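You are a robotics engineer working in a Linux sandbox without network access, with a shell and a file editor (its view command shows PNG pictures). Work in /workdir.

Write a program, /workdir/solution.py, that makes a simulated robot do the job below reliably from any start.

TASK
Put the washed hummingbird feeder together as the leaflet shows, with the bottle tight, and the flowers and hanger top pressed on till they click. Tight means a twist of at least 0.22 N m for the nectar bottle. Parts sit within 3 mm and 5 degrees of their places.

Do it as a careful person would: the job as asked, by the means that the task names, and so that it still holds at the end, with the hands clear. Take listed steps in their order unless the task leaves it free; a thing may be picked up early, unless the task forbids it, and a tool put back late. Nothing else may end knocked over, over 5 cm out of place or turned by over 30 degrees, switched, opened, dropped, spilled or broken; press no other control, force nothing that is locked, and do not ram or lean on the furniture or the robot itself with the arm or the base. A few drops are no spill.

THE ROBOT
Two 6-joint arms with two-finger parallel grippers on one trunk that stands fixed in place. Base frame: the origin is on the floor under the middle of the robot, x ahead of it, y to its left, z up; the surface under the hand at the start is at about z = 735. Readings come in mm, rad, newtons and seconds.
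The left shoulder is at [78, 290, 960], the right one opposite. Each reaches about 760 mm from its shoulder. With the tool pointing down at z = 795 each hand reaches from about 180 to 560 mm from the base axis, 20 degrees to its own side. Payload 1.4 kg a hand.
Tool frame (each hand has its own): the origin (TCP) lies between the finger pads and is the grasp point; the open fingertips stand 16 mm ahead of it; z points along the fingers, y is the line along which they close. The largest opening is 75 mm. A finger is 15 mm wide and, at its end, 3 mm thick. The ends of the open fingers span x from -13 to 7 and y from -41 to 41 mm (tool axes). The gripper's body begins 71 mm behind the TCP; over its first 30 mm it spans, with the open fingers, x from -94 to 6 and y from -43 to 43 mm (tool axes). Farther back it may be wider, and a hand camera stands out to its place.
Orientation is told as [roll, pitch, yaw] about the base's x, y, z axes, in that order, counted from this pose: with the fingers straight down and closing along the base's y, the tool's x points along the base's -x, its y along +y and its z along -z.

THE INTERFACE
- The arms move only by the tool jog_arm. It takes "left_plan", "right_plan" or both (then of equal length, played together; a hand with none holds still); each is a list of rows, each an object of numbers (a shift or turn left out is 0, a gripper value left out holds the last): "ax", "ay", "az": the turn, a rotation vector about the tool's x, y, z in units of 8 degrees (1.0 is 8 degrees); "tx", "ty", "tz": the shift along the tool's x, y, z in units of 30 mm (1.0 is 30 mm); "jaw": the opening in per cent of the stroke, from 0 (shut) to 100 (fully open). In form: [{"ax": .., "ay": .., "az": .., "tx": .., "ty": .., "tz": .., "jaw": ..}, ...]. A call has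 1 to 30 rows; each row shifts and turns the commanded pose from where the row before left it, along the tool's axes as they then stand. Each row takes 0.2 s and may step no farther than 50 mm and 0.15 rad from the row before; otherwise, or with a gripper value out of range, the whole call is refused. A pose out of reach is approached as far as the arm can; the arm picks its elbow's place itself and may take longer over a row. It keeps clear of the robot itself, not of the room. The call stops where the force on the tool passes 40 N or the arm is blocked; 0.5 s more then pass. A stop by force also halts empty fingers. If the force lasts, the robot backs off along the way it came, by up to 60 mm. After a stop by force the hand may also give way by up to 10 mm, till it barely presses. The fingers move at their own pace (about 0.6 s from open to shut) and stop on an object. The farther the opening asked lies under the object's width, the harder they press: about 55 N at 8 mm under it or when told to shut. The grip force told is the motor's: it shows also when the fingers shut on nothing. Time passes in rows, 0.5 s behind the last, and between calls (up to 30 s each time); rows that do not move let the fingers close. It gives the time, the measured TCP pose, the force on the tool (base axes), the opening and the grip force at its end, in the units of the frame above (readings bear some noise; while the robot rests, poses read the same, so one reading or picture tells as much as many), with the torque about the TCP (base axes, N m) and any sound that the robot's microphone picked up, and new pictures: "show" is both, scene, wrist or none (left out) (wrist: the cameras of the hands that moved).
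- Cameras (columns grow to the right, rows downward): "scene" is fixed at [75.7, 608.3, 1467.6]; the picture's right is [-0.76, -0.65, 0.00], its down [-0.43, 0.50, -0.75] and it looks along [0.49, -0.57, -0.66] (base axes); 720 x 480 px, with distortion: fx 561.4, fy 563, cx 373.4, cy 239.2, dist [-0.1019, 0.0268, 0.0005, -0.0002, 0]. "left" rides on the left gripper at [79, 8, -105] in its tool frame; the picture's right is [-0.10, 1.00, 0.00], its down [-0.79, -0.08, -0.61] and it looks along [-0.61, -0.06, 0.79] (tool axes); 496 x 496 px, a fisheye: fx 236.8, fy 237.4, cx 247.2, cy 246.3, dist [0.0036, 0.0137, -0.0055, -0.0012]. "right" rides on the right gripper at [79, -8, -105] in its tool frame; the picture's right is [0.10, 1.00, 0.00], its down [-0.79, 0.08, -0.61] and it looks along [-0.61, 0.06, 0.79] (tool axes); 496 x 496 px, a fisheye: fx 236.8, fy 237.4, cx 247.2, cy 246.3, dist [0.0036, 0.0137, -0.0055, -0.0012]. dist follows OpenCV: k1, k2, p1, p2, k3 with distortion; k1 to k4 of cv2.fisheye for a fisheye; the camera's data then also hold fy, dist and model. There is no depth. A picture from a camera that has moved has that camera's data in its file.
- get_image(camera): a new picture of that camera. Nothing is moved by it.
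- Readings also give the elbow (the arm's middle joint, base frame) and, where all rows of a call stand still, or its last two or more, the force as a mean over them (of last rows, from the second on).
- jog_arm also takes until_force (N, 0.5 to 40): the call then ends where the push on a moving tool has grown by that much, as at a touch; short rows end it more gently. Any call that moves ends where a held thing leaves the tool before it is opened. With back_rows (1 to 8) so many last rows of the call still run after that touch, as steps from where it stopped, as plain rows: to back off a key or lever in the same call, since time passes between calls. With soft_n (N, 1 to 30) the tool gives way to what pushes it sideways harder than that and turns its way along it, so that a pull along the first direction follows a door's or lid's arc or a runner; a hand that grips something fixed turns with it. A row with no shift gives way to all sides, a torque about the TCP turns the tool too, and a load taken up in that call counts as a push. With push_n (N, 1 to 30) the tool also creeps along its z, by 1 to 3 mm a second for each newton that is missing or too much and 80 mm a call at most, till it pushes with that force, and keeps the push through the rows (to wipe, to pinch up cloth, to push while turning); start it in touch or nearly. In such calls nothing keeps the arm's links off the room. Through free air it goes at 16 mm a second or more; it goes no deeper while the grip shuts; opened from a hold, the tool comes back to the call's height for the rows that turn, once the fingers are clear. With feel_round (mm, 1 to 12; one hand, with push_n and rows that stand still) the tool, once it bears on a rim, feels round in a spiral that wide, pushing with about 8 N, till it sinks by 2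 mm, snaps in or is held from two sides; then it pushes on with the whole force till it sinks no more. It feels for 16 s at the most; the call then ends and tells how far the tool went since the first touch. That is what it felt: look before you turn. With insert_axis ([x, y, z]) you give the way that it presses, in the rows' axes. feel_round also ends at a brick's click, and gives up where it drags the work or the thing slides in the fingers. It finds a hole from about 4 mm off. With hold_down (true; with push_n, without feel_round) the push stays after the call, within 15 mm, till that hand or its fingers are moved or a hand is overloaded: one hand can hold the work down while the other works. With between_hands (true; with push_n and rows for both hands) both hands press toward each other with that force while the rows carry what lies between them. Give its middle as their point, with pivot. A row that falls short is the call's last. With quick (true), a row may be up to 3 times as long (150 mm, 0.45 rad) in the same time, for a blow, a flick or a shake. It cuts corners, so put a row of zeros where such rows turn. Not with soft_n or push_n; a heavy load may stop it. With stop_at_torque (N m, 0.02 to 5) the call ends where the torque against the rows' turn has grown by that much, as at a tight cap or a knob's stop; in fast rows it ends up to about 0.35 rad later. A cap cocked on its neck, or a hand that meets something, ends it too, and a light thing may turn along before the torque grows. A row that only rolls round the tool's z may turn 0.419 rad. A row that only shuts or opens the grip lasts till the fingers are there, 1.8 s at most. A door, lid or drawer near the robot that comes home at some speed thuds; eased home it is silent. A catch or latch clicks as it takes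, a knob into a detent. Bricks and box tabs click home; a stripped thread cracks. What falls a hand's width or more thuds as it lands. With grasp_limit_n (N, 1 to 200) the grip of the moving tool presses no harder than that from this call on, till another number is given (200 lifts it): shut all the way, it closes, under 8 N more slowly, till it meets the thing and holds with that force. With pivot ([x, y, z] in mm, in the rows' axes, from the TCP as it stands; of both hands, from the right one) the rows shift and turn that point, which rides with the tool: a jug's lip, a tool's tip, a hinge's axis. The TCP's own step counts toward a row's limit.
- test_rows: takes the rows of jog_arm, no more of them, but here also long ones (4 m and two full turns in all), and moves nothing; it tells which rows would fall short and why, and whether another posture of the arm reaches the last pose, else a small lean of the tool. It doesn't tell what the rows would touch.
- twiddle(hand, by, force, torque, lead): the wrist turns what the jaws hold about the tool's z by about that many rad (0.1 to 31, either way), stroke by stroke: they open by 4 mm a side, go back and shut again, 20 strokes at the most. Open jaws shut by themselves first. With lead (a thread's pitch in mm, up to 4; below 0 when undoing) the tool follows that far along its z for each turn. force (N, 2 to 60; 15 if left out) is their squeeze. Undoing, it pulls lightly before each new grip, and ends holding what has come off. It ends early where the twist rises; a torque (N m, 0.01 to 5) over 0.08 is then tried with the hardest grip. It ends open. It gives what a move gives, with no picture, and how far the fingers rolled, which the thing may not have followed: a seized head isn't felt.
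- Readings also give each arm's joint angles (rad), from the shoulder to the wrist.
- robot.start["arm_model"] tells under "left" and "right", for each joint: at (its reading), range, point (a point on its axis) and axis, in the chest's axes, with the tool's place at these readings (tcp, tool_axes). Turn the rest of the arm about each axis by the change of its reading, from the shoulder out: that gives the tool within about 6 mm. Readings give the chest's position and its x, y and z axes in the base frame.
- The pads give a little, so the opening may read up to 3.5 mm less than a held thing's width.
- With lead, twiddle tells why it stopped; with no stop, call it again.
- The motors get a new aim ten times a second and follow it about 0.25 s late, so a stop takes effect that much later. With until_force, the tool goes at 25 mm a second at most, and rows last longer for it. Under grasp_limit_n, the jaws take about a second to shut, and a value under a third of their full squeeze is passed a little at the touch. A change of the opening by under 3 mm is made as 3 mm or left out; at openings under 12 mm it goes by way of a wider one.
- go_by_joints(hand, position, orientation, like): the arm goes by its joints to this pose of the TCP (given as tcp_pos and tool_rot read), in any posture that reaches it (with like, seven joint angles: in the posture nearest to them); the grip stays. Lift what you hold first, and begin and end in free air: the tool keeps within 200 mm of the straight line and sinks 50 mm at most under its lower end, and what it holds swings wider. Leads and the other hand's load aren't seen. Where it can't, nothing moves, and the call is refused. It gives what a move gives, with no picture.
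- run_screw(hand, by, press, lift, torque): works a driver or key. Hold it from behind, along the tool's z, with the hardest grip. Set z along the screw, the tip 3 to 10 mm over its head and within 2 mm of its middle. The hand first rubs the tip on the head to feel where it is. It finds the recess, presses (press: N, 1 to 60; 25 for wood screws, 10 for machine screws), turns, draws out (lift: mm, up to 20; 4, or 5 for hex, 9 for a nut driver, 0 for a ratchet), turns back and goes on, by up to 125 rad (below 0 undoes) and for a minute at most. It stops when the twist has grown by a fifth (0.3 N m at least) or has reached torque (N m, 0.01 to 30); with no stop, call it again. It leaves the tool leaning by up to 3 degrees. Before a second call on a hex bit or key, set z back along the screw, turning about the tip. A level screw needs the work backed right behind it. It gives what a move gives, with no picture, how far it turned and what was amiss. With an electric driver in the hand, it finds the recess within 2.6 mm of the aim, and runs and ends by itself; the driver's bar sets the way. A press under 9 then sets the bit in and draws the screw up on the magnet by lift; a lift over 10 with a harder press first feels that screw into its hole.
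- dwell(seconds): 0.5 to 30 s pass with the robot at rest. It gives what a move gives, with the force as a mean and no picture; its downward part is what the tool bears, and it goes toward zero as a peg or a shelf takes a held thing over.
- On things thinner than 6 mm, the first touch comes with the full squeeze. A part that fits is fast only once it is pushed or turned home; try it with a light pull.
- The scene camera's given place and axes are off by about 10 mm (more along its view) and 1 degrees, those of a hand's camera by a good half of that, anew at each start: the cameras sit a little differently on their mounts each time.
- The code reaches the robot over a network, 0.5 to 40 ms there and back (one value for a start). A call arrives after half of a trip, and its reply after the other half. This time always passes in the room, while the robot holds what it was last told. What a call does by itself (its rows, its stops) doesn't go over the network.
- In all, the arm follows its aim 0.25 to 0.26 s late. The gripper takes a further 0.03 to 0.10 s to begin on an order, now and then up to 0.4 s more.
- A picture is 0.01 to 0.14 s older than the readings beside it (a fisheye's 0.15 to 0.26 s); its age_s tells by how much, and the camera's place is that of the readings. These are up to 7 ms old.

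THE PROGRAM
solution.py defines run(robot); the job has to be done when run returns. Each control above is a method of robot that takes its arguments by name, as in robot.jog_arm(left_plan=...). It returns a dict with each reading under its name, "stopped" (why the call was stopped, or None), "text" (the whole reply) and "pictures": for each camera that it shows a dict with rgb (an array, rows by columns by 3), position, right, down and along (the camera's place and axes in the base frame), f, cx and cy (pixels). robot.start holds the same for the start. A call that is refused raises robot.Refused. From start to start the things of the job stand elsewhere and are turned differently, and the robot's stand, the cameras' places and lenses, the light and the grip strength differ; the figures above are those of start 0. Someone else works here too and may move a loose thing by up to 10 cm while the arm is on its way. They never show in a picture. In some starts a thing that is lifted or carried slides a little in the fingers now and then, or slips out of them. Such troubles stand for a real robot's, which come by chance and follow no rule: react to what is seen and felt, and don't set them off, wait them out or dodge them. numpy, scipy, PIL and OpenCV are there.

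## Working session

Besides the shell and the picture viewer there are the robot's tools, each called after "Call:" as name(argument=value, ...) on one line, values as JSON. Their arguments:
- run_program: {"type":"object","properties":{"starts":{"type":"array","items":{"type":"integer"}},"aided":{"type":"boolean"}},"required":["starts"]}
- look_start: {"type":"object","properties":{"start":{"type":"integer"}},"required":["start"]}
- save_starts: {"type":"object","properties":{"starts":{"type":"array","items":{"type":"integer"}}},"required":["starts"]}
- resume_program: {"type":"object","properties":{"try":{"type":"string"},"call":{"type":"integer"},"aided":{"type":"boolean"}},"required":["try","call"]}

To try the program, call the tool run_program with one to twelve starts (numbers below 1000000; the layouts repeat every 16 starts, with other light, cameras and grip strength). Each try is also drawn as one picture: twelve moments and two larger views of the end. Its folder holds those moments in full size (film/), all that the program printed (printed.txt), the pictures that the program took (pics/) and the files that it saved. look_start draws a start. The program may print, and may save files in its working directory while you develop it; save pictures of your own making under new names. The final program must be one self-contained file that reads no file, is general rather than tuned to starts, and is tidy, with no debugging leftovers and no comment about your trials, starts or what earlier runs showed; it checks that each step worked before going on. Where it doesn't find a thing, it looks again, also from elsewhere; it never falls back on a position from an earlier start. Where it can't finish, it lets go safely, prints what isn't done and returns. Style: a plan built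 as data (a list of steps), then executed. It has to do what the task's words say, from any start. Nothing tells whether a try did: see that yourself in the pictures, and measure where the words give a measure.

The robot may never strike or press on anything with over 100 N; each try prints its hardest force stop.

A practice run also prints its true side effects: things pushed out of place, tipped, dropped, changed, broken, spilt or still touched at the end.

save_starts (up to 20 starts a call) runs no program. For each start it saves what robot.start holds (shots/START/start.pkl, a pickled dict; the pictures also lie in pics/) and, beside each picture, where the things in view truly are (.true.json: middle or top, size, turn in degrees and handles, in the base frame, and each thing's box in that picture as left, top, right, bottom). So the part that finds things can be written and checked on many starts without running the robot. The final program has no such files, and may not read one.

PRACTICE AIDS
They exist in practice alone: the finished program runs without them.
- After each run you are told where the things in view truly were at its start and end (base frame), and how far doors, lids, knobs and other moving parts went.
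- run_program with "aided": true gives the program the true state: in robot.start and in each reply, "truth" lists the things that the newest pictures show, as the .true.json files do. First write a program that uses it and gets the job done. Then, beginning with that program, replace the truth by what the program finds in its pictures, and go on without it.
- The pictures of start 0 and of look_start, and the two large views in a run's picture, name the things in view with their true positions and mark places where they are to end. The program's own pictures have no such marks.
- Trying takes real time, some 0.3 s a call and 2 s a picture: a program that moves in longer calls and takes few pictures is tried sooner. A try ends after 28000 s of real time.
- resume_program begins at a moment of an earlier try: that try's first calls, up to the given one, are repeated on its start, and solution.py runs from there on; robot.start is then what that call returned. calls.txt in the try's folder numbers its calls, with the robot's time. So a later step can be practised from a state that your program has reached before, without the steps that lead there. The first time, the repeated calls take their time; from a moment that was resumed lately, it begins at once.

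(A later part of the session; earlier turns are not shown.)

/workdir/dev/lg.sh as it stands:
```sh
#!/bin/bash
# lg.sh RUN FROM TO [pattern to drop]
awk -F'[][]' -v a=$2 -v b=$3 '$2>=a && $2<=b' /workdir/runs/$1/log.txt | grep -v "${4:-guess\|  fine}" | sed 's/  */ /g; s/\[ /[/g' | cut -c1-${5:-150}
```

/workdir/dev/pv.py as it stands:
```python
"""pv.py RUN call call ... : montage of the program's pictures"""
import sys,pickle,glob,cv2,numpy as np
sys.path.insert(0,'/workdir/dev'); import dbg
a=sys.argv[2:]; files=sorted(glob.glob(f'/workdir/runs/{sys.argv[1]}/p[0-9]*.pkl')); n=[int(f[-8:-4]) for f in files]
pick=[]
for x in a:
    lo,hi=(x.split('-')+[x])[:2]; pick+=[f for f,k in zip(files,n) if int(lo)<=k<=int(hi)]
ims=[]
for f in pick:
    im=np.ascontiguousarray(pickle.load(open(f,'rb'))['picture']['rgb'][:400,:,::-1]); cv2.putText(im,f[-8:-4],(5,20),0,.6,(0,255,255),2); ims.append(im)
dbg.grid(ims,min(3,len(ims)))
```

Call:
run_program(starts=[2,35,36,37,38,39,40,41,42,45,46,47], aided=true)

```text
start 2: the program ran to its end; ended at 2226 s after 1213 calls; force stops 1, the hardest at 44 N; side effects: none; picture: runs/043_start2/film.png
truly, at the start (base frame, mm): nectar dish middle [637.0, 108.0, 773.0], turned 89.0 degrees; feeder cover middle [640.0, 285.0, 758.0], turned -90.0 degrees; perch middle [509.0, 328.0, 754.0], turned 166.0 degrees; perch middle [592.0, 416.0, 747.0], turned 11.0 degrees; perch middle [481.0, 162.0, 754.0], turned 80.0 degrees; perch middle [431.0, 381.0, 754.0], turned 89.0 degrees; perch middle [389.0, 315.0, 747.0], turned -90.0 degrees; perch middle [377.0, 227.0, 742.0], turned -160.0 degrees; feeding flower middle [500.0, -82.0, 755.0], turned -121.0 degrees; feeding flower middle [394.0, -201.0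, 744.0], turned -140.0 degrees; feeding flower middle [536.0, -302.0, 755.0], turned 20.0 degrees; feeding flower middle [433.0, -352.0, 743.0], turned -143.0 degrees; feeding flower middle [548.0, -221.0, 755.0], turned -18.0 degrees; feeding flower middle [418.0, -303.0, 755.0], turned -1.0 degrees; nectar bottle middle [631.0, -115.0, 774.0], turned 108.0 degrees; hanger top middle [634.0, -330.0, 766.0], turned -168.0 degrees
truly, at the end (base frame, mm): nectar dish middle [464.0, -16.0, 773.0], turned -56.0 degrees; feeder cover middle [464.0, -16.0, 777.0], turned -176.0 degrees; perch middle [424.0, -99.0, 758.0], turned -117.0 degrees; perch middle [413.0, 60.0, 758.0], turned 124.0 degrees; perch middle [505.0, 67.0, 758.0], turned 64.0 degrees; perch middle [372.0, -23.0, 758.0], turned -176.0 degrees; perch middle [516.0, -93.0, 758.0], turned -56.0 degrees; perch middle [556.0, -10.0, 758.0], turned 4.0 degrees; feeding flower middle [438.0, 23.0, 784.0], turned 12.0 degrees; feeding flower middle [417.0, -19.0, 784.0], turned 130.0 degrees; feeding flower middle [491.0, -55.0, 784.0], turned 13.0 degrees; feeding flower middle [511.0, -13.0, 784.0], turned -132.0 degrees; feeding flower middle [444.0, -58.0, 784.0], turned 0.0 degrees; feeding flower middle [485.0, 26.0, 784.0], turned 21.0 degrees; nectar bottle middle [464.0, -16.0, 855.0], turned 145.0 degrees; hanger top middle [464.0, -16.0, 932.0], turned -82.0 degrees
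tune the arms to the work: the right hand's sightings of the dish do not agree
tune the arms to the work: the right hand's sightings of the dish do not agree
tune the arms to the work: the right hand's sightings of the dish do not agree
tune the arms to the work: the right hand's sightings of the dish do not agree
click the six flowers onto the cover: the right arm stopped (stopped in row 4 (right hand): the held thing left the tool; the commanded pose is now the measured one)
set the bottle on the post: the bottle lies otherwise than it seemed to
set the bottle on the post: the right arm stopped (stopped in row 1 (right hand): the force on the tool passed its limit at 44 N (the readings are from after the stop); the commanded pose is now the measured one)
click the hanger top onto the bottle: the hanger lies otherwise than it seemed to

start 35: the program ran to its end; ended at 835 s after 408 calls; force stops 0; side effects: feeder perch4 on the floor; feeder perch0 is still touched; picture: runs/043_start35/film.png
truly, at the start (base frame, mm): nectar dish middle [600.0, -60.0, 773.0], turned -90.0 degrees; feeder cover middle [640.0, 185.0, 758.0], turned -90.0 degrees; perch middle [514.0, 255.0, 754.0], turned -141.0 degrees; perch middle [573.0, 328.0, 742.0], turned 71.0 degrees; perch middle [529.0, 63.0, 754.0], turned 179.0 degrees; perch middle [432.0, 242.0, 754.0], turned -107.0 degrees; perch middle [451.0, 139.0, 754.0], turned -107.0 degrees; perch middle [444.0, 69.0, 754.0], turned -120.0 degrees; feeding flower middle [505.0, -210.0, 755.0], turned -53.0 degrees; feeding flower middle [500.0, -326.0, 755.0], turned 136.0 degrees; feeding flower middle [388.0, -330.0, 743.0], turned -174.0 degrees; feeding flower middle [551.0, -327.0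, 755.0], turned -9.0 degrees; feeding flower middle [505.0, -471.0, 743.0], turned 78.0 degrees; feeding flower middle [575.0, -417.0, 755.0], turned -85.0 degrees; nectar bottle middle [585.0, -198.0, 774.0], turned -97.0 degrees; hanger top middle [672.0, -443.0, 763.0], turned 167.0 degrees
truly, at the end (base frame, mm): nectar dish middle [248.0, 282.0, 761.0], turned -140.0 degrees; feeder cover middle [640.0, 185.0, 758.0], turned -90.0 degrees; perch middle [402.0, 32.0, 791.0], turned 148.0 degrees; perch middle [573.0, 328.0, 742.0], turned 71.0 degrees; perch middle [479.0, 366.0, 742.0], turned -165.0 degrees; perch middle [335.0, 251.0, 746.0], turned -20.0 degrees; perch middle [232.0, 373.0, 746.0], turned 103.0 degrees; feeding flower middle [505.0, -210.0, 755.0], turned -53.0 degrees; feeding flower middle [500.0, -326.0, 755.0], turned 136.0 degrees; feeding flower middle [388.0, -330.0, 743.0], turned -174.0 degrees; feeding flower middle [551.0, -327.0, 755.0], turned -9.0 degrees; feeding flower middle [505.0, -471.0, 743.0], turned 78.0 degrees; feeding flower middle [575.0, -417.0, 755.0], turned -85.0 degrees; nectar bottle middle [297.0, -227.0, 762.0], turned 15.0 degrees; hanger top middle [672.0, -443.0, 763.0], turned 167.0 degrees; grey drying board middle [570.0, -60.0, 741.0], turned -90.0 degrees
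put the six perches on their pegs: the feeder is not where it should be
put the six perches on their pegs: the feeder is not where it should be
put the six perches on their pegs: the feeder is not where it should be
put the six perches on their pegs: the feeder is not where it should be
put the six perches on their pegs: the feeder is not where it should be

start 36: the program ran to its end; ended at 2613 s after 1517 calls; force stops 0; side effects: feeder roof is still touched; picture: runs/043_start36/film.png
truly, at the start (base frame, mm): nectar dish middle [634.0, 47.0, 773.0], turned 4.0 degrees; feeder cover middle [640.0, 413.0, 758.0], turned -167.0 degrees; perch middle [519.0, 411.0, 754.0], turned 76.0 degrees; perch middle [452.0, 331.0, 754.0], turned 80.0 degrees; perch middle [546.0, 219.0, 754.0], turned 157.0 degrees; perch middle [459.0, 420.0, 754.0], turned 162.0 degrees; perch middle [386.0, 327.0, 742.0], turned 118.0 degrees; perch middle [397.0, -34.0, 749.0], turned 87.0 degrees; feeding flower middle [481.0, -33.0, 755.0], turned 2.0 degrees; feeding flower middle [365.0, -245.0, 743.0], turned -152.0 degrees; feeding flower middle [573.0, -298.0, 743.0], turned -95.0 degrees; feeding flower middle [752.0, -182.0, 743.0], turned 145.0 degrees; feeding flower middle [423.0, -295.0, 743.0], turned 68.0 degrees; feeding flower middle [520.0, -291.0, 743.0], turned 153.0 degrees; nectar bottle middle [700.0, -109.0, 774.0], turned -83.0 degrees; hanger top middle [606.0, -127.0, 769.0], turned -35.0 degrees
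truly, at the end (base frame, mm): nectar dish middle [480.0, -21.0, 773.0], turned -120.0 degrees; feeder cover middle [480.0, -21.0, 777.0], turned 120.0 degrees; perch middle [572.0, -20.0, 758.0], turned 0.0 degrees; perch middle [526.0, -101.0, 758.0], turned -60.0 degrees; perch middle [433.0, 59.0, 758.0], turned 121.0 degrees; perch middle [387.0, -22.0, 758.0], turned -179.0 degrees; perch middle [434.0, -101.0, 758.0], turned -120.0 degrees; perch middle [525.0, 59.0, 758.0], turned 60.0 degrees; feeding flower middle [433.0, -21.0, 784.0], turned -7.0 degrees; feeding flower middle [456.0, 20.0, 784.0], turned -59.0 degrees; feeding flower middle [503.0, 20.0, 784.0], turned -131.0 degrees; feeding flower middle [527.0, -21.0, 784.0], turned 179.0 degrees; feeding flower middle [503.0, -62.0, 784.0], turned -112.0 degrees; feeding flower middle [456.0, -62.0, 784.0], turned 161.0 degrees; nectar bottle middle [480.0, -21.0, 855.0], turned 153.0 degrees; hanger top middle [622.0, -118.0, 769.0], turned 19.0 degrees
tune the arms to the work: the left hand's sightings of the dish do not agree
tune the arms to the work: the left hand's sightings of the dish do not agree
tune the arms to the work: the left hand's sightings of the dish do not agree
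put the cover on the dish: the left arm stopped (stopped in row 4 (left hand): the held thing left the tool; the commanded pose is now the measured one)
click the six flowers onto the cover: a place is out of reach
click the six flowers onto the cover: the bottle lies otherwise than it seemed to
click the six flowers onto the cover: the bottle lies otherwise than it seemed to
click the six flowers onto the cover: the bottle lies otherwise than it seemed to
click the six flowers onto the cover: the flower did not come along
click the six flowers onto the cover: the fingers missed the flower
set the bottle on the post: the right arm stopped (stopped in row 12 (right hand): the held thing left the tool; the commanded pose is now the measured one)
click the hanger top onto the bottle: the fingers missed the hanger

start 37: the program ran to its end; ended at 2019 s after 1227 calls; force stops 1, the hardest at 40 N; side effects: none; picture: runs/043_start37/film.png
truly, at the start (base frame, mm): nectar dish middle [600.0, 40.0, 773.0], turned -90.0 degrees; feeder cover middle [640.0, 285.0, 758.0], turned -90.0 degrees; perch middle [518.0, 355.0, 754.0], turned 180.0 degrees; perch middle [368.0, 299.0, 742.0], turned 10.0 degrees; perch middle [518.0, 205.0, 754.0], turned -180.0 degrees; perch middle [454.0, 379.0, 754.0], turned -59.0 degrees; perch middle [433.0, 259.0, 754.0], turned -174.0 degrees; perch middle [374.0, 3.0, 742.0], turned 46.0 degrees; feeding flower middle [538.0, -100.0, 755.0], turned -100.0 degrees; feeding flower middle [484.0, -209.0, 755.0], turned -56.0 degrees; feeding flower middle [548.0, -254.0, 755.0], turned 139.0 degrees; feeding flower middle [409.0, -170.0, 755.0], turned -56.0 degrees; feeding flower middle [373.0,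 -239.0, 743.0], turned -148.0 degrees; feeding flower middle [612.0, -348.0, 743.0], turned -150.0 degrees; nectar bottle middle [701.0, -148.0, 774.0], turned -139.0 degrees; hanger top middle [678.0, -337.0, 764.0], turned -65.0 degrees
truly, at the end (base frame, mm): nectar dish middle [473.0, -13.0, 773.0], turned 12.0 degrees; feeder cover middle [473.0, -13.0, 777.0], turned -168.0 degrees; perch middle [410.0, 55.0, 758.0], turned 133.0 degrees; perch middle [500.0, 75.0, 758.0], turned 72.0 degrees; perch middle [444.0, -100.0, 758.0], turned -109.0 degrees; perch middle [382.0, -32.0, 758.0], turned -168.0 degrees; perch middle [534.0, -81.0, 758.0], turned -49.0 degrees; perch middle [562.0, 7.0, 758.0], turned 15.0 degrees; feeding flower middle [441.0, 22.0, 784.0], turned -110.0 degrees; feeding flower middle [458.0, -57.0, 784.0], turned -145.0 degrees; feeding flower middle [487.0, 32.0, 784.0], turned 170.0 degrees; feeding flower middle [427.0, -22.0, 784.0], turned 166.0 degrees; feeding flower middle [504.0, -47.0, 784.0], turned -144.0 degrees; feeding flower middle [519.0, -3.0, 784.0], turned -135.0 degrees; nectar bottle middle [473.0, -13.0, 855.0], turned 113.0 degrees; hanger top middle [473.0, -13.0, 932.0], turned 8.0 degrees
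set the dish ready: the left arm stopped (stopped in row 1 (left hand): the force on the tool passed its limit at 40 N (the readings are from after the stop); the commanded pose is now the measured one)
set the dish ready: the perch lies otherwise than it seemed to
put the six perches on their pegs: the fingers missed the flower
set the bottle on the post: the bottle lies otherwise than it seemed to

start 38: the program ran to its end; ended at 2089 s after 1155 calls; force stops 0; side effects: none; picture: runs/043_start38/film.png
truly, at the start (base frame, mm): nectar dish middle [608.0, 10.0, 773.0], turned 3.0 degrees; feeder cover middle [640.0, 285.0, 758.0], turned -90.0 degrees; perch middle [514.0, 350.0, 754.0], turned -99.0 degrees; perch middle [649.0, 395.0, 754.0], turned 113.0 degrees; perch middle [512.0, 206.0, 754.0], turned -7.0 degrees; perch middle [446.0, 355.0, 754.0], turned -180.0 degrees; perch middle [375.0, 318.0, 742.0], turned 61.0 degrees; perch middle [362.0, 37.0, 742.0], turned 151.0 degrees; feeding flower middle [538.0, -130.0, 755.0], turned -99.0 degrees; feeding flower middle [373.0, -187.0, 743.0], turned -49.0 degrees; feeding flower middle [502.0, -290.0, 755.0], turned -91.0 degrees; feeding flower middle [479.0, -194.0, 755.0], turned -154.0 degrees; feeding flower middle [349.0, -261.0, 743.0], turned -69.0 degrees; feeding flower middle [416.0, -353.0, 743.0], turned 93.0 degrees; nectar bottle middle [680.0, -142.0, 774.0], turned 144.0 degrees; hanger top middle [687.0, -265.0, 769.0], turned 26.0 degrees
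truly, at the end (base frame, mm): nectar dish middle [486.0, -24.0, 773.0], turned -168.0 degrees; feeder cover middle [486.0, -24.0, 777.0], turned -168.0 degrees; perch middle [458.0, -112.0, 758.0], turned -108.0 degrees; perch middle [396.0, -44.0, 758.0], turned -169.0 degrees; perch middle [514.0, 63.0, 758.0], turned 73.0 degrees; perch middle [424.0, 44.0, 758.0], turned 131.0 degrees; perch middle [548.0, -92.0, 758.0], turned -48.0 degrees; perch middle [576.0, -4.0, 758.0], turned 14.0 degrees; feeding flower middle [440.0, -34.0, 784.0], turned -122.0 degrees; feeding flower middle [455.0, 11.0, 784.0], turned -59.0 degrees; feeding flower middle [518.0, -59.0, 784.0], turned -104.0 degrees; feeding flower middle [472.0, -69.0, 784.0], turned 115.0 degrees; feeding flower middle [501.0, 21.0, 784.0], turned -65.0 degrees; feeding flower middle [532.0, -14.0, 784.0], turned 121.0 degrees; nectar bottle middle [486.0, -24.0, 855.0], turned 102.0 degrees; hanger top middle [486.0, -24.0, 932.0], turned 40.0 degrees
set the dish ready: the perch lies otherwise than it seemed to
click the six flowers onto the cover: the fingers missed the flower
click the six flowers onto the cover: the flower lies otherwise than it seemed to
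set the bottle on the post: the bottle lies otherwise than it seemed to
set the bottle on the post: the bottle is not where it should be

start 39: the program ran to its end; ended at 1194 s after 572 calls; force stops 0; side effects: feeder flower5 is still touched; picture: runs/043_start39/film.png
truly, at the start (base frame, mm): nectar dish middle [600.0, -10.0, 773.0], turned -90.0 degrees; feeder cover middle [681.0, 318.0, 757.0], turned 12.0 degrees; perch middle [448.0, 255.0, 754.0], turned 88.0 degrees; perch middle [357.0, 326.0, 742.0], turned 165.0 degrees; perch middle [518.0, 155.0, 754.0], turned 180.0 degrees; perch middle [449.0, 315.0, 754.0], turned -93.0 degrees; perch middle [547.0, 368.0, 749.0], turned 135.0 degrees; perch middle [388.0, 130.0, 749.0], turned -178.0 degrees; feeding flower middle [461.0, -107.0, 755.0], turned 5.0 degrees; feeding flower middle [388.0, -349.0, 743.0], turned -102.0 degrees; feeding flower middle [350.0, -264.0, 743.0], turned -101.0 degrees; feeding flower middle [779.0, -284.0, 743.0], turned -138.0 degrees; feeding flower middle [544.0, -380.0, 746.0], turned 94.0 degrees; feeding flower middle [696.0, -396.0, 743.0], turned 127.0 degrees; nectar bottle middle [596.0, -190.0, 774.0], turned 90.0 degrees; hanger top middle [612.0, -308.0, 769.0], turned -162.0 degrees
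truly, at the end (base frame, mm): nectar dish middle [474.0, 1.0, 773.0], turned 153.0 degrees; feeder cover middle [473.0, 0.0, 777.0], turned -27.0 degrees; perch middle [392.0, 43.0, 758.0], turned 154.0 degrees; perch middle [470.0, 93.0, 758.0], turned 93.0 degrees; perch middle [478.0, -92.0, 758.0], turned -86.0 degrees; perch middle [396.0, -49.0, 758.0], turned -146.0 degrees; perch middle [551.0, 50.0, 758.0], turned 32.0 degrees; feeding flower middle [434.0, -25.0, 784.0], turned -9.0 degrees; feeding flower middle [432.0, 22.0, 784.0], turned 25.0 degrees; feeding flower middle [476.0, -47.0, 784.0], turned -150.0 degrees; feeding flower middle [779.0, -284.0, 743.0], turned -138.0 degrees; feeding flower middle [513.0, 26.0, 784.0], turned -156.0 degrees; feeding flower middle [487.0, 87.0, 943.0], turned -136.0 degrees; nectar bottle middle [596.0, -190.0, 775.0], turned 35.0 degrees; grey drying board middle [570.0, -10.0, 741.0], turned -90.0 degrees; leaflet middle [840.0, -10.0, 868.0], turned -90.0 degrees
click the six flowers onto the cover: the flower is not where it should be
click the six flowers onto the cover: there is no place for the flower
click the six flowers onto the cover: there is no place for the flower
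click the six flowers onto the cover: there is no place for the flower
click the six flowers onto the cover: there is no place for the flower

start 40: the program ran to its end; ended at 1931 s after 1100 calls; force stops 0; side effects: none; picture: runs/043_start40/film.png
truly, at the start (base frame, mm): nectar dish middle [600.0, 40.0, 773.0], turned -90.0 degrees; feeder cover middle [640.0, 285.0, 758.0], turned -90.0 degrees; perch middle [518.0, 355.0, 754.0], turned 180.0 degrees; perch middle [387.0, 274.0, 749.0], turned -86.0 degrees; perch middle [508.0, 175.0, 754.0], turned -150.0 degrees; perch middle [444.0, 357.0, 754.0], turned -120.0 degrees; perch middle [429.0, 428.0, 742.0], turned -44.0 degrees; perch middle [393.0, 80.0, 751.0], turned 131.0 degrees; feeding flower middle [501.0, -116.0, 755.0], turned -172.0 degrees; feeding flower middle [448.0, -209.0, 755.0], turned -83.0 degrees; feeding flower middle [580.0, -192.0, 755.0], turned -96.0 degrees; feeding flower middle [721.0, -229.0, 755.0], turned -84.0 degrees; feeding flower middle [489.0, -349.0, 743.0], turned 173.0 degrees; feeding flower middle [406.0, -313.0, 755.0], turned 143.0 degrees; nectar bottle middle [658.0, -95.0, 774.0], turned -64.0 degrees; hanger top middle [596.0, -329.0, 767.0], turned -146.0 degrees
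truly, at the end (base frame, mm): nectar dish middle [479.0, 4.0, 773.0], turned -56.0 degrees; feeder cover middle [479.0, 4.0, 777.0], turned -176.0 degrees; perch middle [520.0, 86.0, 758.0], turned 64.0 degrees; perch middle [571.0, 10.0, 758.0], turned 4.0 degrees; perch middle [387.0, -3.0, 758.0], turned -176.0 degrees; perch middle [427.0, 80.0, 758.0], turned 124.0 degrees; perch middle [530.0, -73.0, 758.0], turned -57.0 degrees; perch middle [438.0, -79.0, 758.0], turned -118.0 degrees; feeding flower middle [458.0, -38.0, 784.0], turned 77.0 degrees; feeding flower middle [432.0, 1.0, 784.0], turned -6.0 degrees; feeding flower middle [453.0, 43.0, 784.0], turned 117.0 degrees; feeding flower middle [500.0, 46.0, 784.0], turned -57.0 degrees; feeding flower middle [526.0, 7.0, 784.0], turned 175.0 degrees; feeding flower middle [505.0, -35.0, 784.0], turned 77.0 degrees; nectar bottle middle [479.0, 4.0, 855.0], turned 52.0 degrees; hanger top middle [479.0, 4.0, 932.0], turned -48.0 degrees
put the six perches on their pegs: the perch lies otherwise than it seemed to
put the six perches on their pegs: the left arm stopped (stopped in row 3 (left hand): the held thing left the tool; the commanded pose is now the measured one)
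click the six flowers onto the cover: the flower lies otherwise than it seemed to

start 41: the program ran to its end; ended at 2122 s after 1244 calls; force stops 1, the hardest at 40 N; side effects: none; picture: runs/043_start41/film.png
truly, at the start (base frame, mm): nectar dish middle [600.0, -10.0, 773.0], turned -90.0 degrees; feeder cover middle [640.0, 235.0, 758.0], turned -90.0 degrees; perch middle [518.0, 305.0, 754.0], turned 180.0 degrees; perch middle [349.0, 221.0, 742.0], turned -91.0 degrees; perch middle [491.0, 176.0, 754.0], turned 83.0 degrees; perch middle [446.0, 305.0, 754.0], turned 180.0 degrees; perch middle [537.0, 396.0, 742.0], turned 52.0 degrees; perch middle [387.0, -127.0, 747.0], turned 90.0 degrees; feeding flower middle [522.0, -137.0, 755.0], turned 24.0 degrees; feeding flower middle [578.0, -415.0, 743.0], turned -112.0 degrees; feeding flower middle [419.0, -405.0, 743.0], turned 132.0 degrees; feeding flower middle [489.0, -413.0, 743.0], turned -126.0 degrees; feeding flower middle [407.0, -294.0, 755.0], turned 70.0 degrees; feeding flower middle [713.0, -233.0, 755.0], turned 162.0 degrees; nectar bottle middle [619.0, -212.0, 774.0], turned -46.0 degrees; hanger top middle [697.0, -334.0, 769.0], turned 112.0 degrees
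truly, at the end (base frame, mm): nectar dish middle [471.0, 24.0, 773.0], turned -44.0 degrees; feeder cover middle [471.0, 24.0, 777.0], turned -165.0 degrees; perch middle [537.0, -41.0, 758.0], turned -44.0 degrees; perch middle [494.0, 113.0, 758.0], turned 76.0 degrees; perch middle [448.0, -66.0, 758.0], turned -105.0 degrees; perch middle [560.0, 49.0, 758.0], turned 16.0 degrees; perch middle [405.0, 88.0, 758.0], turned 136.0 degrees; perch middle [383.0, -1.0, 758.0], turned -164.0 degrees; feeding flower middle [426.0, 11.0, 784.0], turned 48.0 degrees; feeding flower middle [483.0, 69.0, 784.0], turned 123.0 degrees; feeding flower middle [438.0, 57.0, 784.0], turned -142.0 degrees; feeding flower middle [505.0, -9.0, 784.0], turned -109.0 degrees; feeding flower middle [460.0, -22.0, 784.0], turned -7.0 degrees; feeding flower middle [517.0, 36.0, 784.0], turned 147.0 degrees; nectar bottle middle [471.0, 24.0, 855.0], turned 119.0 degrees; hanger top middle [471.0, 24.0, 932.0], turned 156.0 degrees
put the six perches on their pegs: the flower is gone from its place
put the six perches on their pegs: the right arm stopped (stopped in row 1 (right hand): the force on the tool passed its limit at 40 N (the readings are from after the stop); the commanded pose is now the measured one)
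click the six flowers onto the cover: the flower is hidden
click the six flowers onto the cover: the flower is hidden
click the six flowers onto the cover: the flower is hidden
click the six flowers onto the cover: the flower lies otherwise than it seemed to
click the six flowers onto the cover: the flower lies otherwise than it seemed to
click the six flowers onto the cover: the fingers missed the flower

start 42: the program ran to its end; ended at 1897 s after 1135 calls; force stops 0; side effects: feeder roof is still touched; picture: runs/043_start42/film.png
truly, at the start (base frame, mm): nectar dish middle [600.0, 140.0, 773.0], turned -90.0 degrees; feeder cover middle [655.0, 474.0, 758.0], turned 111.0 degrees; perch middle [518.0, 455.0, 754.0], turned 180.0 degrees; perch middle [357.0, 488.0, 742.0], turned -20.0 degrees; perch middle [487.0, 265.0, 754.0], turned -166.0 degrees; perch middle [446.0, 455.0, 754.0], turned 180.0 degrees; perch middle [378.0, 375.0, 747.0], turned -51.0 degrees; perch middle [388.0, 303.0, 749.0], turned 160.0 degrees; feeding flower middle [462.0, 2.0, 755.0], turned -98.0 degrees; feeding flower middle [368.0, -74.0, 743.0], turned 45.0 degrees; feeding flower middle [519.0, -89.0, 755.0], turned -174.0 degrees; feeding flower middle [505.0, -257.0, 743.0], turned -162.0 degrees; feeding flower middle [389.0, -269.0, 743.0], turned 65.0 degrees; feeding flower middle [369.0, -143.0, 743.0], turned 109.0 degrees; nectar bottle middle [592.0, -11.0, 774.0], turned -23.0 degrees; hanger top middle [686.0, -212.0, 769.0], turned 172.0 degrees
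truly, at the end (base frame, mm): nectar dish middle [472.0, 24.0, 773.0], turned 15.0 degrees; feeder cover middle [472.0, 24.0, 777.0], turned 75.0 degrees; perch middle [497.0, 113.0, 758.0], turned 75.0 degrees; perch middle [383.0, 0.0, 758.0], turned -165.0 degrees; perch middle [538.0, -41.0, 758.0], turned -45.0 degrees; perch middle [561.0, 48.0, 758.0], turned 15.0 degrees; perch middle [407.0, 89.0, 758.0], turned 135.0 degrees; perch middle [448.0, -65.0, 758.0], turned -105.0 degrees; feeding flower middle [518.0, 36.0, 784.0], turned -97.0 degrees; feeding flower middle [439.0, 57.0, 784.0], turned -15.0 degrees; feeding flower middle [427.0, 12.0, 784.0], turned 151.0 degrees; feeding flower middle [505.0, -9.0, 784.0], turned -156.0 degrees; feeding flower middle [484.0, 70.0, 784.0], turned 128.0 degrees; feeding flower middle [460.0, -21.0, 784.0], turned -146.0 degrees; nectar bottle middle [472.0, 24.0, 855.0], turned 15.0 degrees; hanger top middle [497.0, 52.0, 1056.0], turned -166.0 degrees
click the six flowers onto the cover: the flower lies otherwise than it seemed to
click the hanger top onto the bottle: the hanger is not where it should be
click the hanger top onto the bottle: there is no place for the hanger
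click the hanger top onto the bottle: there is no place for the hanger
click the hanger top onto the bottle: there is no place for the hanger
click the hanger top onto the bottle: there is no place for the hanger

start 45: the program ran to its end; ended at 2009 s after 1176 calls; force stops 0; side effects: none; picture: runs/043_start45/film.png
truly, at the start (base frame, mm): nectar dish middle [646.0, 109.0, 773.0], turned -89.0 degrees; feeder cover middle [639.0, 397.0, 758.0], turned -168.0 degrees; perch middle [518.0, 405.0, 754.0], turned -180.0 degrees; perch middle [518.0, 330.0, 754.0], turned 180.0 degrees; perch middle [575.0, 259.0, 754.0], turned 132.0 degrees; perch middle [455.0, 425.0, 754.0], turned 58.0 degrees; perch middle [358.0, 428.0, 742.0], turned -38.0 degrees; perch middle [395.0, 163.0, 751.0], turned 105.0 degrees; feeding flower middle [510.0, -119.0, 755.0], turned -83.0 degrees; feeding flower middle [780.0, -211.0, 743.0], turned -36.0 degrees; feeding flower middle [452.0, -74.0, 755.0], turned -79.0 degrees; feeding flower middle [376.0, -163.0, 743.0], turned -97.0 degrees; feeding flower middle [455.0, -318.0, 743.0], turned 129.0 degrees; feeding flower middle [573.0, -300.0, 743.0], turned 52.0 degrees; nectar bottle middle [601.0, -52.0, 774.0], turned -158.0 degrees; hanger top middle [591.0, -223.0, 769.0], turned 75.0 degrees
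truly, at the end (base frame, mm): nectar dish middle [460.0, -10.0, 773.0], turned 169.0 degrees; feeder cover middle [460.0, -10.0, 777.0], turned 109.0 degrees; perch middle [490.0, -97.0, 758.0], turned -71.0 degrees; perch middle [399.0, -79.0, 758.0], turned -131.0 degrees; perch middle [430.0, 77.0, 758.0], turned 109.0 degrees; perch middle [550.0, -27.0, 758.0], turned -11.0 degrees; perch middle [369.0, 8.0, 758.0], turned 169.0 degrees; perch middle [520.0, 60.0, 758.0], turned 49.0 degrees; feeding flower middle [429.0, -45.0, 784.0], turned -14.0 degrees; feeding flower middle [506.0, -18.0, 784.0], turned -106.0 degrees; feeding flower middle [444.0, 35.0, 784.0], turned -64.0 degrees; feeding flower middle [413.0, -1.0, 784.0], turned -161.0 degrees; feeding flower middle [490.0, 26.0, 784.0], turned -3.0 degrees; feeding flower middle [475.0, -54.0, 784.0], turned 26.0 degrees; nectar bottle middle [460.0, -10.0, 855.0], turned 94.0 degrees; hanger top middle [460.0, -10.0, 932.0], turned 58.0 degrees
click the six flowers onto the cover: the fingers missed the flower
click the six flowers onto the cover: the flower lies otherwise than it seemed to

start 46: the program ran to its end; ended at 1324 s after 645 calls; force stops 0; side effects: feeder flower2 is still touched; picture: runs/043_start46/film.png
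truly, at the start (base frame, mm): nectar dish middle [600.0, 90.0, 773.0], turned -90.0 degrees; feeder cover middle [676.0, 413.0, 758.0], turned -179.0 degrees; perch middle [502.0, 433.0, 754.0], turned -3.0 degrees; perch middle [518.0, 330.0, 754.0], turned -180.0 degrees; perch middle [581.0, 230.0, 754.0], turned -166.0 degrees; perch middle [446.0, 405.0, 754.0], turned -180.0 degrees; perch middle [446.0, 330.0, 754.0], turned -180.0 degrees; perch middle [358.0, 275.0, 742.0], turned -134.0 degrees; feeding flower middle [471.0, -46.0, 755.0], turned -16.0 degrees; feeding flower middle [394.0, -115.0, 746.0], turned 69.0 degrees; feeding flower middle [715.0, -189.0, 755.0], turned 79.0 degrees; feeding flower middle [388.0, -266.0, 743.0], turned 179.0 degrees; feeding flower middle [551.0, -163.0, 755.0], turned -176.0 degrees; feeding flower middle [530.0, -259.0, 755.0], turned -134.0 degrees; nectar bottle middle [590.0, -96.0, 774.0], turned 35.0 degrees; hanger top middle [635.0, -229.0, 769.0], turned -35.0 degrees
truly, at the end (base frame, mm): nectar dish middle [472.0, 1.0, 773.0], turned -29.0 degrees; feeder cover middle [471.0, 1.0, 777.0], turned 151.0 degrees; perch middle [391.0, 46.0, 758.0], turned 152.0 degrees; perch middle [470.0, 94.0, 758.0], turned 92.0 degrees; perch middle [393.0, -47.0, 758.0], turned -148.0 degrees; perch middle [553.0, -43.0, 758.0], turned -28.0 degrees; perch middle [550.0, 49.0, 758.0], turned 31.0 degrees; perch middle [474.0, -91.0, 758.0], turned -88.0 degrees; feeding flower middle [467.0, -319.0, 743.0], turned -40.0 degrees; feeding flower middle [472.0, -46.0, 784.0], turned -17.0 degrees; feeding flower middle [491.0, 81.0, 929.0], turned 122.0 degrees; feeding flower middle [512.0, -22.0, 784.0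], turned -153.0 degrees; feeding flower middle [431.0, -24.0, 784.0], turned -94.0 degrees; feeding flower middle [430.0, 23.0, 784.0], turned 21.0 degrees; nectar bottle middle [591.0, -382.0, 762.0], turned -17.0 degrees; hanger top middle [635.0, -229.0, 769.0], turned -35.0 degrees
click the six flowers onto the cover: the feeder is not where it should be
click the six flowers onto the cover: there is no place for the flower
click the six flowers onto the cover: there is no place for the flower
click the six flowers onto the cover: there is no place for the flower
click the six flowers onto the cover: there is no place for the flower

start 47: the program ran to its end; ended at 2122 s after 1134 calls; force stops 0; side effects: feeder flower4 on the floor; picture: runs/043_start47/film.png
truly, at the start (base frame, mm): nectar dish middle [600.0, 40.0, 773.0], turned -90.0 degrees; feeder cover middle [640.0, 285.0, 758.0], turned -90.0 degrees; perch middle [495.0, 293.0, 754.0], turned 48.0 degrees; perch middle [369.0, 295.0, 742.0], turned -52.0 degrees; perch middle [521.0, 204.0, 754.0], turned 33.0 degrees; perch middle [446.0, 355.0, 754.0], turned -180.0 degrees; perch middle [509.0, 419.0, 749.0], turned 80.0 degrees; perch middle [446.0, 155.0, 754.0], turned 110.0 degrees; feeding flower middle [518.0, -144.0, 755.0], turned -39.0 degrees; feeding flower middle [400.0, -333.0, 743.0], turned -170.0 degrees; feeding flower middle [457.0, -96.0, 755.0], turned -11.0 degrees; feeding flower middle [358.0, -282.0, 743.0], turned 127.0 degrees; feeding flower middle [567.0, -374.0, 743.0], turned 10.0 degrees; feeding flower middle [750.0, -239.0, 743.0], turned 105.0 degrees; nectar bottle middle [609.0, -152.0, 774.0], turned 35.0 degrees; hanger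 top middle [662.0, -289.0, 769.0], turned 70.0 degrees
truly, at the end (base frame, mm): nectar dish middle [475.0, -1.0, 773.0], turned 30.0 degrees; feeder cover middle [475.0, -1.0, 777.0], turned -150.0 degrees; perch middle [475.0, 91.0, 758.0], turned 90.0 degrees; perch middle [555.0, 45.0, 758.0], turned 29.0 degrees; perch middle [555.0, -47.0, 758.0], turned -30.0 degrees; perch middle [395.0, 45.0, 758.0], turned 150.0 degrees; perch middle [395.0, -47.0, 758.0], turned -151.0 degrees; perch middle [476.0, -93.0, 758.0], turned -89.0 degrees; feeding flower middle [434.0, -25.0, 784.0], turned -3.0 degrees; feeding flower middle [475.0, -48.0, 784.0], turned 56.0 degrees; feeding flower middle [434.0, 22.0, 784.0], turned 12.0 degrees; feeding flower middle [475.0, 46.0, 784.0], turned 115.0 degrees; feeding flower middle [515.0, 23.0, 784.0], turned 105.0 degrees; nectar bottle middle [609.0, -152.0, 774.0], turned 36.0 degrees; hanger top middle [661.0, -289.0, 769.0], turned 71.0 degrees
set the dish ready: the dish lies otherwise than it seemed to
put the six perches on their pegs: the flower lies otherwise than it seemed to
put the six perches on their pegs: the flower is gone from its place
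click the six flowers onto the cover: the flower is gone from its place
click the six flowers onto the cover: the flower is gone from its place
click the six flowers onto the cover: the right arm stopped (stopped in row 3 (right hand): the held thing left the tool; the commanded pose is now the measured one)
click the six flowers onto the cover: the flower is gone from its place
click the six flowers onto the cover: the flower lies otherwise than it seemed to
click the six flowers onto the cover: the flower did not come along
click the six flowers onto the cover: the flower is gone from its place
click the six flowers onto the cover: the flower is gone from its place
click the six flowers onto the cover: the right arm stopped (stopped in row 3 (right hand): the held thing left the tool; the commanded pose is now the measured one)
click the six flowers onto the cover: the flower is gone from its place
click the six flowers onto the cover: no flower is to be seen
click the six flowers onto the cover: no flower is to be seen
click the six flowers onto the cover: no flower is to be seen
click the six flowers onto the cover: no flower is to be seen
click the six flowers onto the cover: no flower is to be seen
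```

```bash
cd /workdir; python - <<'E'
import pstats
p=pstats.Stats('/workdir/runs/043_start2/prof.out'); p.sort_stats('cumtime')
import io,sys
rows=sorted(p.stats.items(),key=lambda kv:-kv[1][3])[:48]
print(' | '.join(f"{k[2]}:{v[3]:.0f}s/{v[1]}" for k,v in rows))
rows=sorted(p.stats.items(),key=lambda kv:-kv[1][2])[:20]
print(' | '.join(f"{k[2][:30]}:{v[2]:.0f}s/{v[1]}" for k,v in rows))
E
for r in runs/043_*; do echo $r $(grep STEP $r/log.txt | tail -1); done; du -sh runs; df -h /workdir | tail -1
```

```text
run:442s/1 | execute:441s/1 | fit_shape:320s/6846 | best_fit:312s/1736 | move:261s/26 | install:240s/22 | <built-in method builtins.any>:231s/9900 | <genexpr>:231s/38 | take_stock:160s/41 | identify:157s/110 | __init__:146s/30954 | <genexpr>:144s/60876 | judge:133s/1243 | vote:104s/9964 | take:102s/26 | get_to_know:99s/1 | fit_on:94s/15 | see:90s/32 | calibrate:89s/8 | look_at:88s/26 | hides:86s/415803 | sees:83s/31323 | stand_off:77s/82 | follow_part:67s/145 | survey:66s/1 | fine_tune:62s/6 | see_feeder:60s/126 | see_held:48s/105 | <method 'reduce' of 'numpy.ufunc' objects>:48s/3031896 | line_up:46s/15 | <genexpr>:43s/60812 | peaks:43s/30406 | plan_leg:36s/26 | room:31s/1738 | effort:31s/111 | set_down:29s/7 | project:29s/167019 | solve_flaws:27s/64 | inner:27s/64 | least_squares:27s/64 | <built-in method builtins.sum>:25s/246973 | __call__:25s/18989 | __call__:25s/18989 | misfit:25s/18989 | approx_derivative:25s/778 | _dense_difference:25s/778 | crossed:25s/530062 | trf:25s/64
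vote:77s/9964 | <method 'reduce' of 'numpy.ufu:48s/3031896 | hides:27s/415803 | <remap>:16s/217061 | crossed:15s/530062 | peaks:13s/30406 | apply:12s/1093789 | project:10s/167019 | __init__:10s/30954 | norm:8s/899009 | <genexpr>:7s/243248 | flatnonzero:6s/2914418 | <method 'astype' of 'numpy.nda:6s/1074141 | _wrapfunc:5s/4891690 | fit_shape:5s/6846 | frame:5s/847858 | distance:5s/64439 | rotvec:4s/64319 | sees:4s/31323 | <GaussianBlur>:4s/4991
runs/043_start2 [1176] ==== STEP click the hanger top onto the bottle t 2150.20 cpu 430 wall 2595
runs/043_start35 [408] ==== STEP put the six perches on their pegs t 834.90 cpu 207 wall 1237
runs/043_start36 [1517] ==== STEP click the hanger top onto the bottle t 2613.00 cpu 459 wall 2802
runs/043_start37 [1126] ==== STEP click the hanger top onto the bottle t 1835.80 cpu 328 wall 2366
runs/043_start38 [1112] ==== STEP click the hanger top onto the bottle t 2011.60 cpu 429 wall 2555
runs/043_start39 [572] ==== STEP click the six flowers onto the cover t 1194.40 cpu 296 wall 1730
runs/043_start40 [1060] ==== STEP click the hanger top onto the bottle t 1848.80 cpu 314 wall 2305
runs/043_start41 [1200] ==== STEP click the hanger top onto the bottle t 2023.50 cpu 355 wall 2504
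runs/043_start42 [1135] ==== STEP click the hanger top onto the bottle t 1896.60 cpu 306 wall 2332
runs/043_start45 [1136] ==== STEP click the hanger top onto the bottle t 1936.10 cpu 331 wall 2349
runs/043_start46 [645] ==== STEP click the six flowers onto the cover t 1323.50 cpu 280 wall 1766
runs/043_start47 [1134] ==== STEP click the six flowers onto the cover t 2122.10 cpu 436 wall 2417
6.2G	runs
/dev/vda        252G  7.9G   74G  10% /
```

```bash
cd /workdir; grep "STEP\|leg\|MISHAP" runs/043_start35/log.txt | cut -c1-150
```

```text
[0] ==== STEP find the parts t 0 cpu 2 wall 0
[61] ==== STEP set the dish ready t 157.50 cpu 92 wall 548
[61] leg perch [460.5  54.6 754.9] 1.21 left 0.84 None [328.1  -8.1 756.3] 1.21 0.00
[84] ==== STEP set the dish ready t 222.10 cpu 101 wall 604
[84] leg perch [545.   49.5 755.3] 2.64 left 0.95 None [497.2 351.9 757. ] 17.63 20.00
[104] ==== STEP set the dish ready t 254.30 cpu 108 wall 645
[104] leg bottle [ 600.5 -212.   775.4] 88.85 right 1.27 None [ 273.8 -249.7  766. ] 26.15 25.00
[131] ==== STEP set the dish ready t 299.00 cpu 116 wall 692
[133] leg dish [617.  -74.4 773.2] 0.00 right 1.05 0 [485.6 -29.5 787.7] 30.00 30.00
[156] ==== STEP tune the arms to the work t 336.60 cpu 120 wall 725
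[177] ==== STEP tune the arms to the work t 386.00 cpu 127 wall 763
[197] ==== STEP put the six perches on their pegs t 442.80 cpu 133 wall 800
[197] leg perch [470.5 123.4 754.4] 0.27 left 1.20 1 [424.4 -67.2 771.1] 5.10 5.00
[226] ==== STEP put the six perches on their pegs t 491.40 cpu 138 wall 843
[226] leg perch [320.5  -2.2 742.8] 1.33 right 2.50 0 [425.2  11.1 772.9] 1.33 0.23
[256] ==== STEP set the dish ready t 550.50 cpu 147 wall 899
[256] leg dish [494.9 -25.1 774.8] 0.72 right 0.38 1 [494.  -31.6 791. ] 0.72 0.00
[283] ==== STEP put the six perches on their pegs t 592.20 cpu 150 wall 930
[283] leg perch [447.9 226.5 755.1] 2.74 left 1.24 0 [424.1 -65.1 772.6] 5.72 5.12
[307] MISHAP the feeder is not where it should be
[307] ==== STEP put the six perches on their pegs t 641.00 cpu 161 wall 998
[317] leg perch [527.7 240.8 755.2] 2.63 left 2.18 1 [421.4  15.5 772.7] 24.34 24.88
[332] MISHAP the feeder is not where it should be
[332] ==== STEP put the six perches on their pegs t 693.30 cpu 175 wall 1062
[341] leg perch [ 342.8 -105.   742.8] 1.23 right 1.43 1 [425.3  13.2 772.4] 9.79 9.88
[359] MISHAP the feeder is not where it should be
[359] ==== STEP put the six perches on their pegs t 743.90 cpu 185 wall 1112
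[368] leg perch [ 468.5 -280.6  755.2] 1.44 right 1.51 1 [426.9  12.2 771.1] 6.06 4.88
[383] MISHAP the feeder is not where it should be
[383] ==== STEP put the six perches on their pegs t 789.60 cpu 196 wall 1170
[393] leg perch [ 469.9 -279.9  755. ] 0.89 right 1.80 1 [424.4  13.7 773.8] 10.85 9.88
[408] MISHAP the feeder is not where it should be
[408] ==== STEP put the six perches on their pegs t 834.90 cpu 207 wall 1237
```

View /workdir/runs/043_start35/film.png

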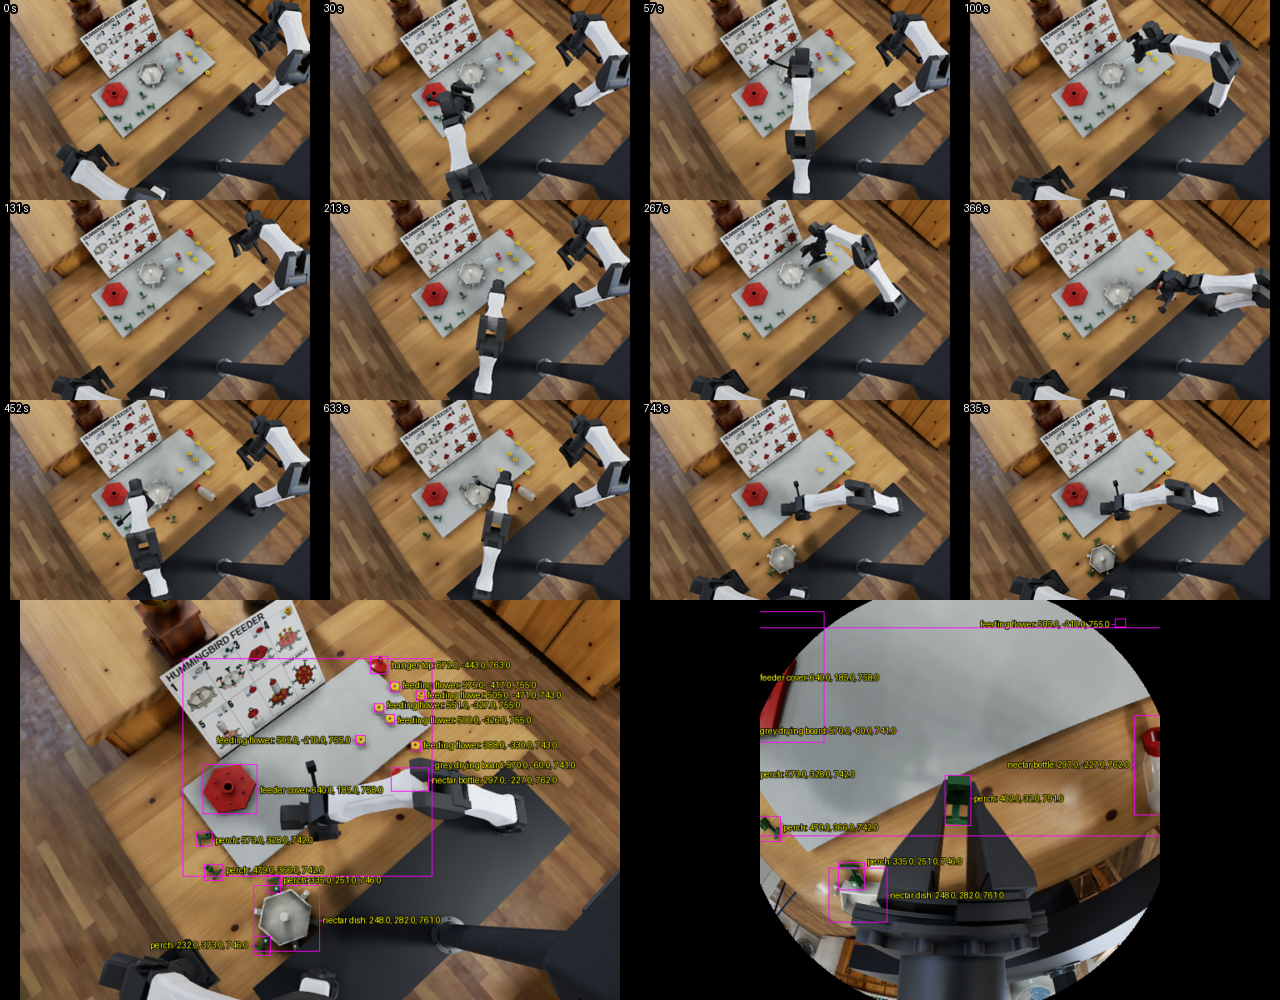

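```bash
cd /workdir; dev/lg.sh 043_start35 296 334 "guess\|  fine" 170; python dev/pv.py 043_start35 300-332
```

```text
[296] follow perch 0.55 0.57 176 [-0.2 0.9 -0.4 -0.4 0.3 0.1]
[296] at [-0.5 0.7 -0.4 -0.5 0.5 0.1]
[297] width 15.20 15.90
[299] follow perch 0.56 0.56 124 [0.5 -0.3 0. 0. -0.4 0.3]
[301] feeder 0.58 680 [1.1 -4.4 -0.2 -1.1 -0.2 -0.7]
[301] follow perch 0.75 0.75 124 [-0. 0. -0. 0.3 0. 0.1]
[301] enter 0 0 [-1.1 2. 37.5 1. 0.2 0.9] [0.2 0.6 -0.1]
[303] feeder 0.52 607 [-0. -0.3 -0.1 -0. 0.1 -0. ]
[303] follow perch 0.70 0.69 124 [0. -0. -0. -0.3 -0.2 -0.1]
[303] enter 1 0 [0.7 0.2 22.2 -0.4 0. -0.6] [0.5 0.6 0.7]
[305] feeder 0.49 484 [0.4 0.4 -0.2 0.1 0.1 -0.4]
[305] follow perch 0.51 0.66 99 [2.2 1.2 -4. -12.8 23.4 0.5]
[305] enter 10 1 [2.5 1.9 0.1 -13.2 23.3 0.4] [-0.2 0.1 0. ]
[307] feeder 0.14 546 [34.9 38.7 0.4 1.8 -1.3 14.8]
[307] MISHAP the feeder is not where it should be
[307] ==== STEP put the six perches on their pegs t 641.00 cpu 161 wall 998
[310] follow perch 0.39 0.41 113 [0.2 0.2 -0. -0.7 -2.1 -0.5]
[310] seen perch [206.3 445.3 747.7] 164.64 -0.23 was 0.33
[317] seen perch [334.7 238.7 752.8] 27.73 0.04 was -inf
[317] leg perch [527.7 240.8 755.2] 2.63 left 2.18 1 [421.4 15.5 772.7] 24.34 24.88
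[320] seen perch [527.1 241.8 755.9] 1.46 0.51 was -inf
[320] found [0.2 2.1 -0.3 -1.8 -0.8 -0.4]
[320] raw [-0.8 -0.7 1. ]
[321] t=679.0 left n=4 {} p=[530.2 247.5 782.7] F=[-0.1, -0.4, -0.2] M=[0.06, 0.0, -0.01] w=29.3 stop=None {'heard': 'thud'}
[327] follow perch 0.53 0.53 211 [0.1 -0.3 -0.2 0.3 -0.3 -0.1]
[327] at [0.4 0.1 0. 0.2 -0.5 -0.1]
[328] width 15.20 15.90
[330] follow perch 0.54 0.54 172 [-0.1 -0.2 -0.3 0.3 -0.4 0.3]
[332] feeder 0.10 580 [-23.2 -69. -5. 0.1 -1.9 -28.7]
[332] MISHAP the feeder is not where it should be
[332] ==== STEP put the six perches on their pegs t 693.30 cpu 175 wall 1062
```

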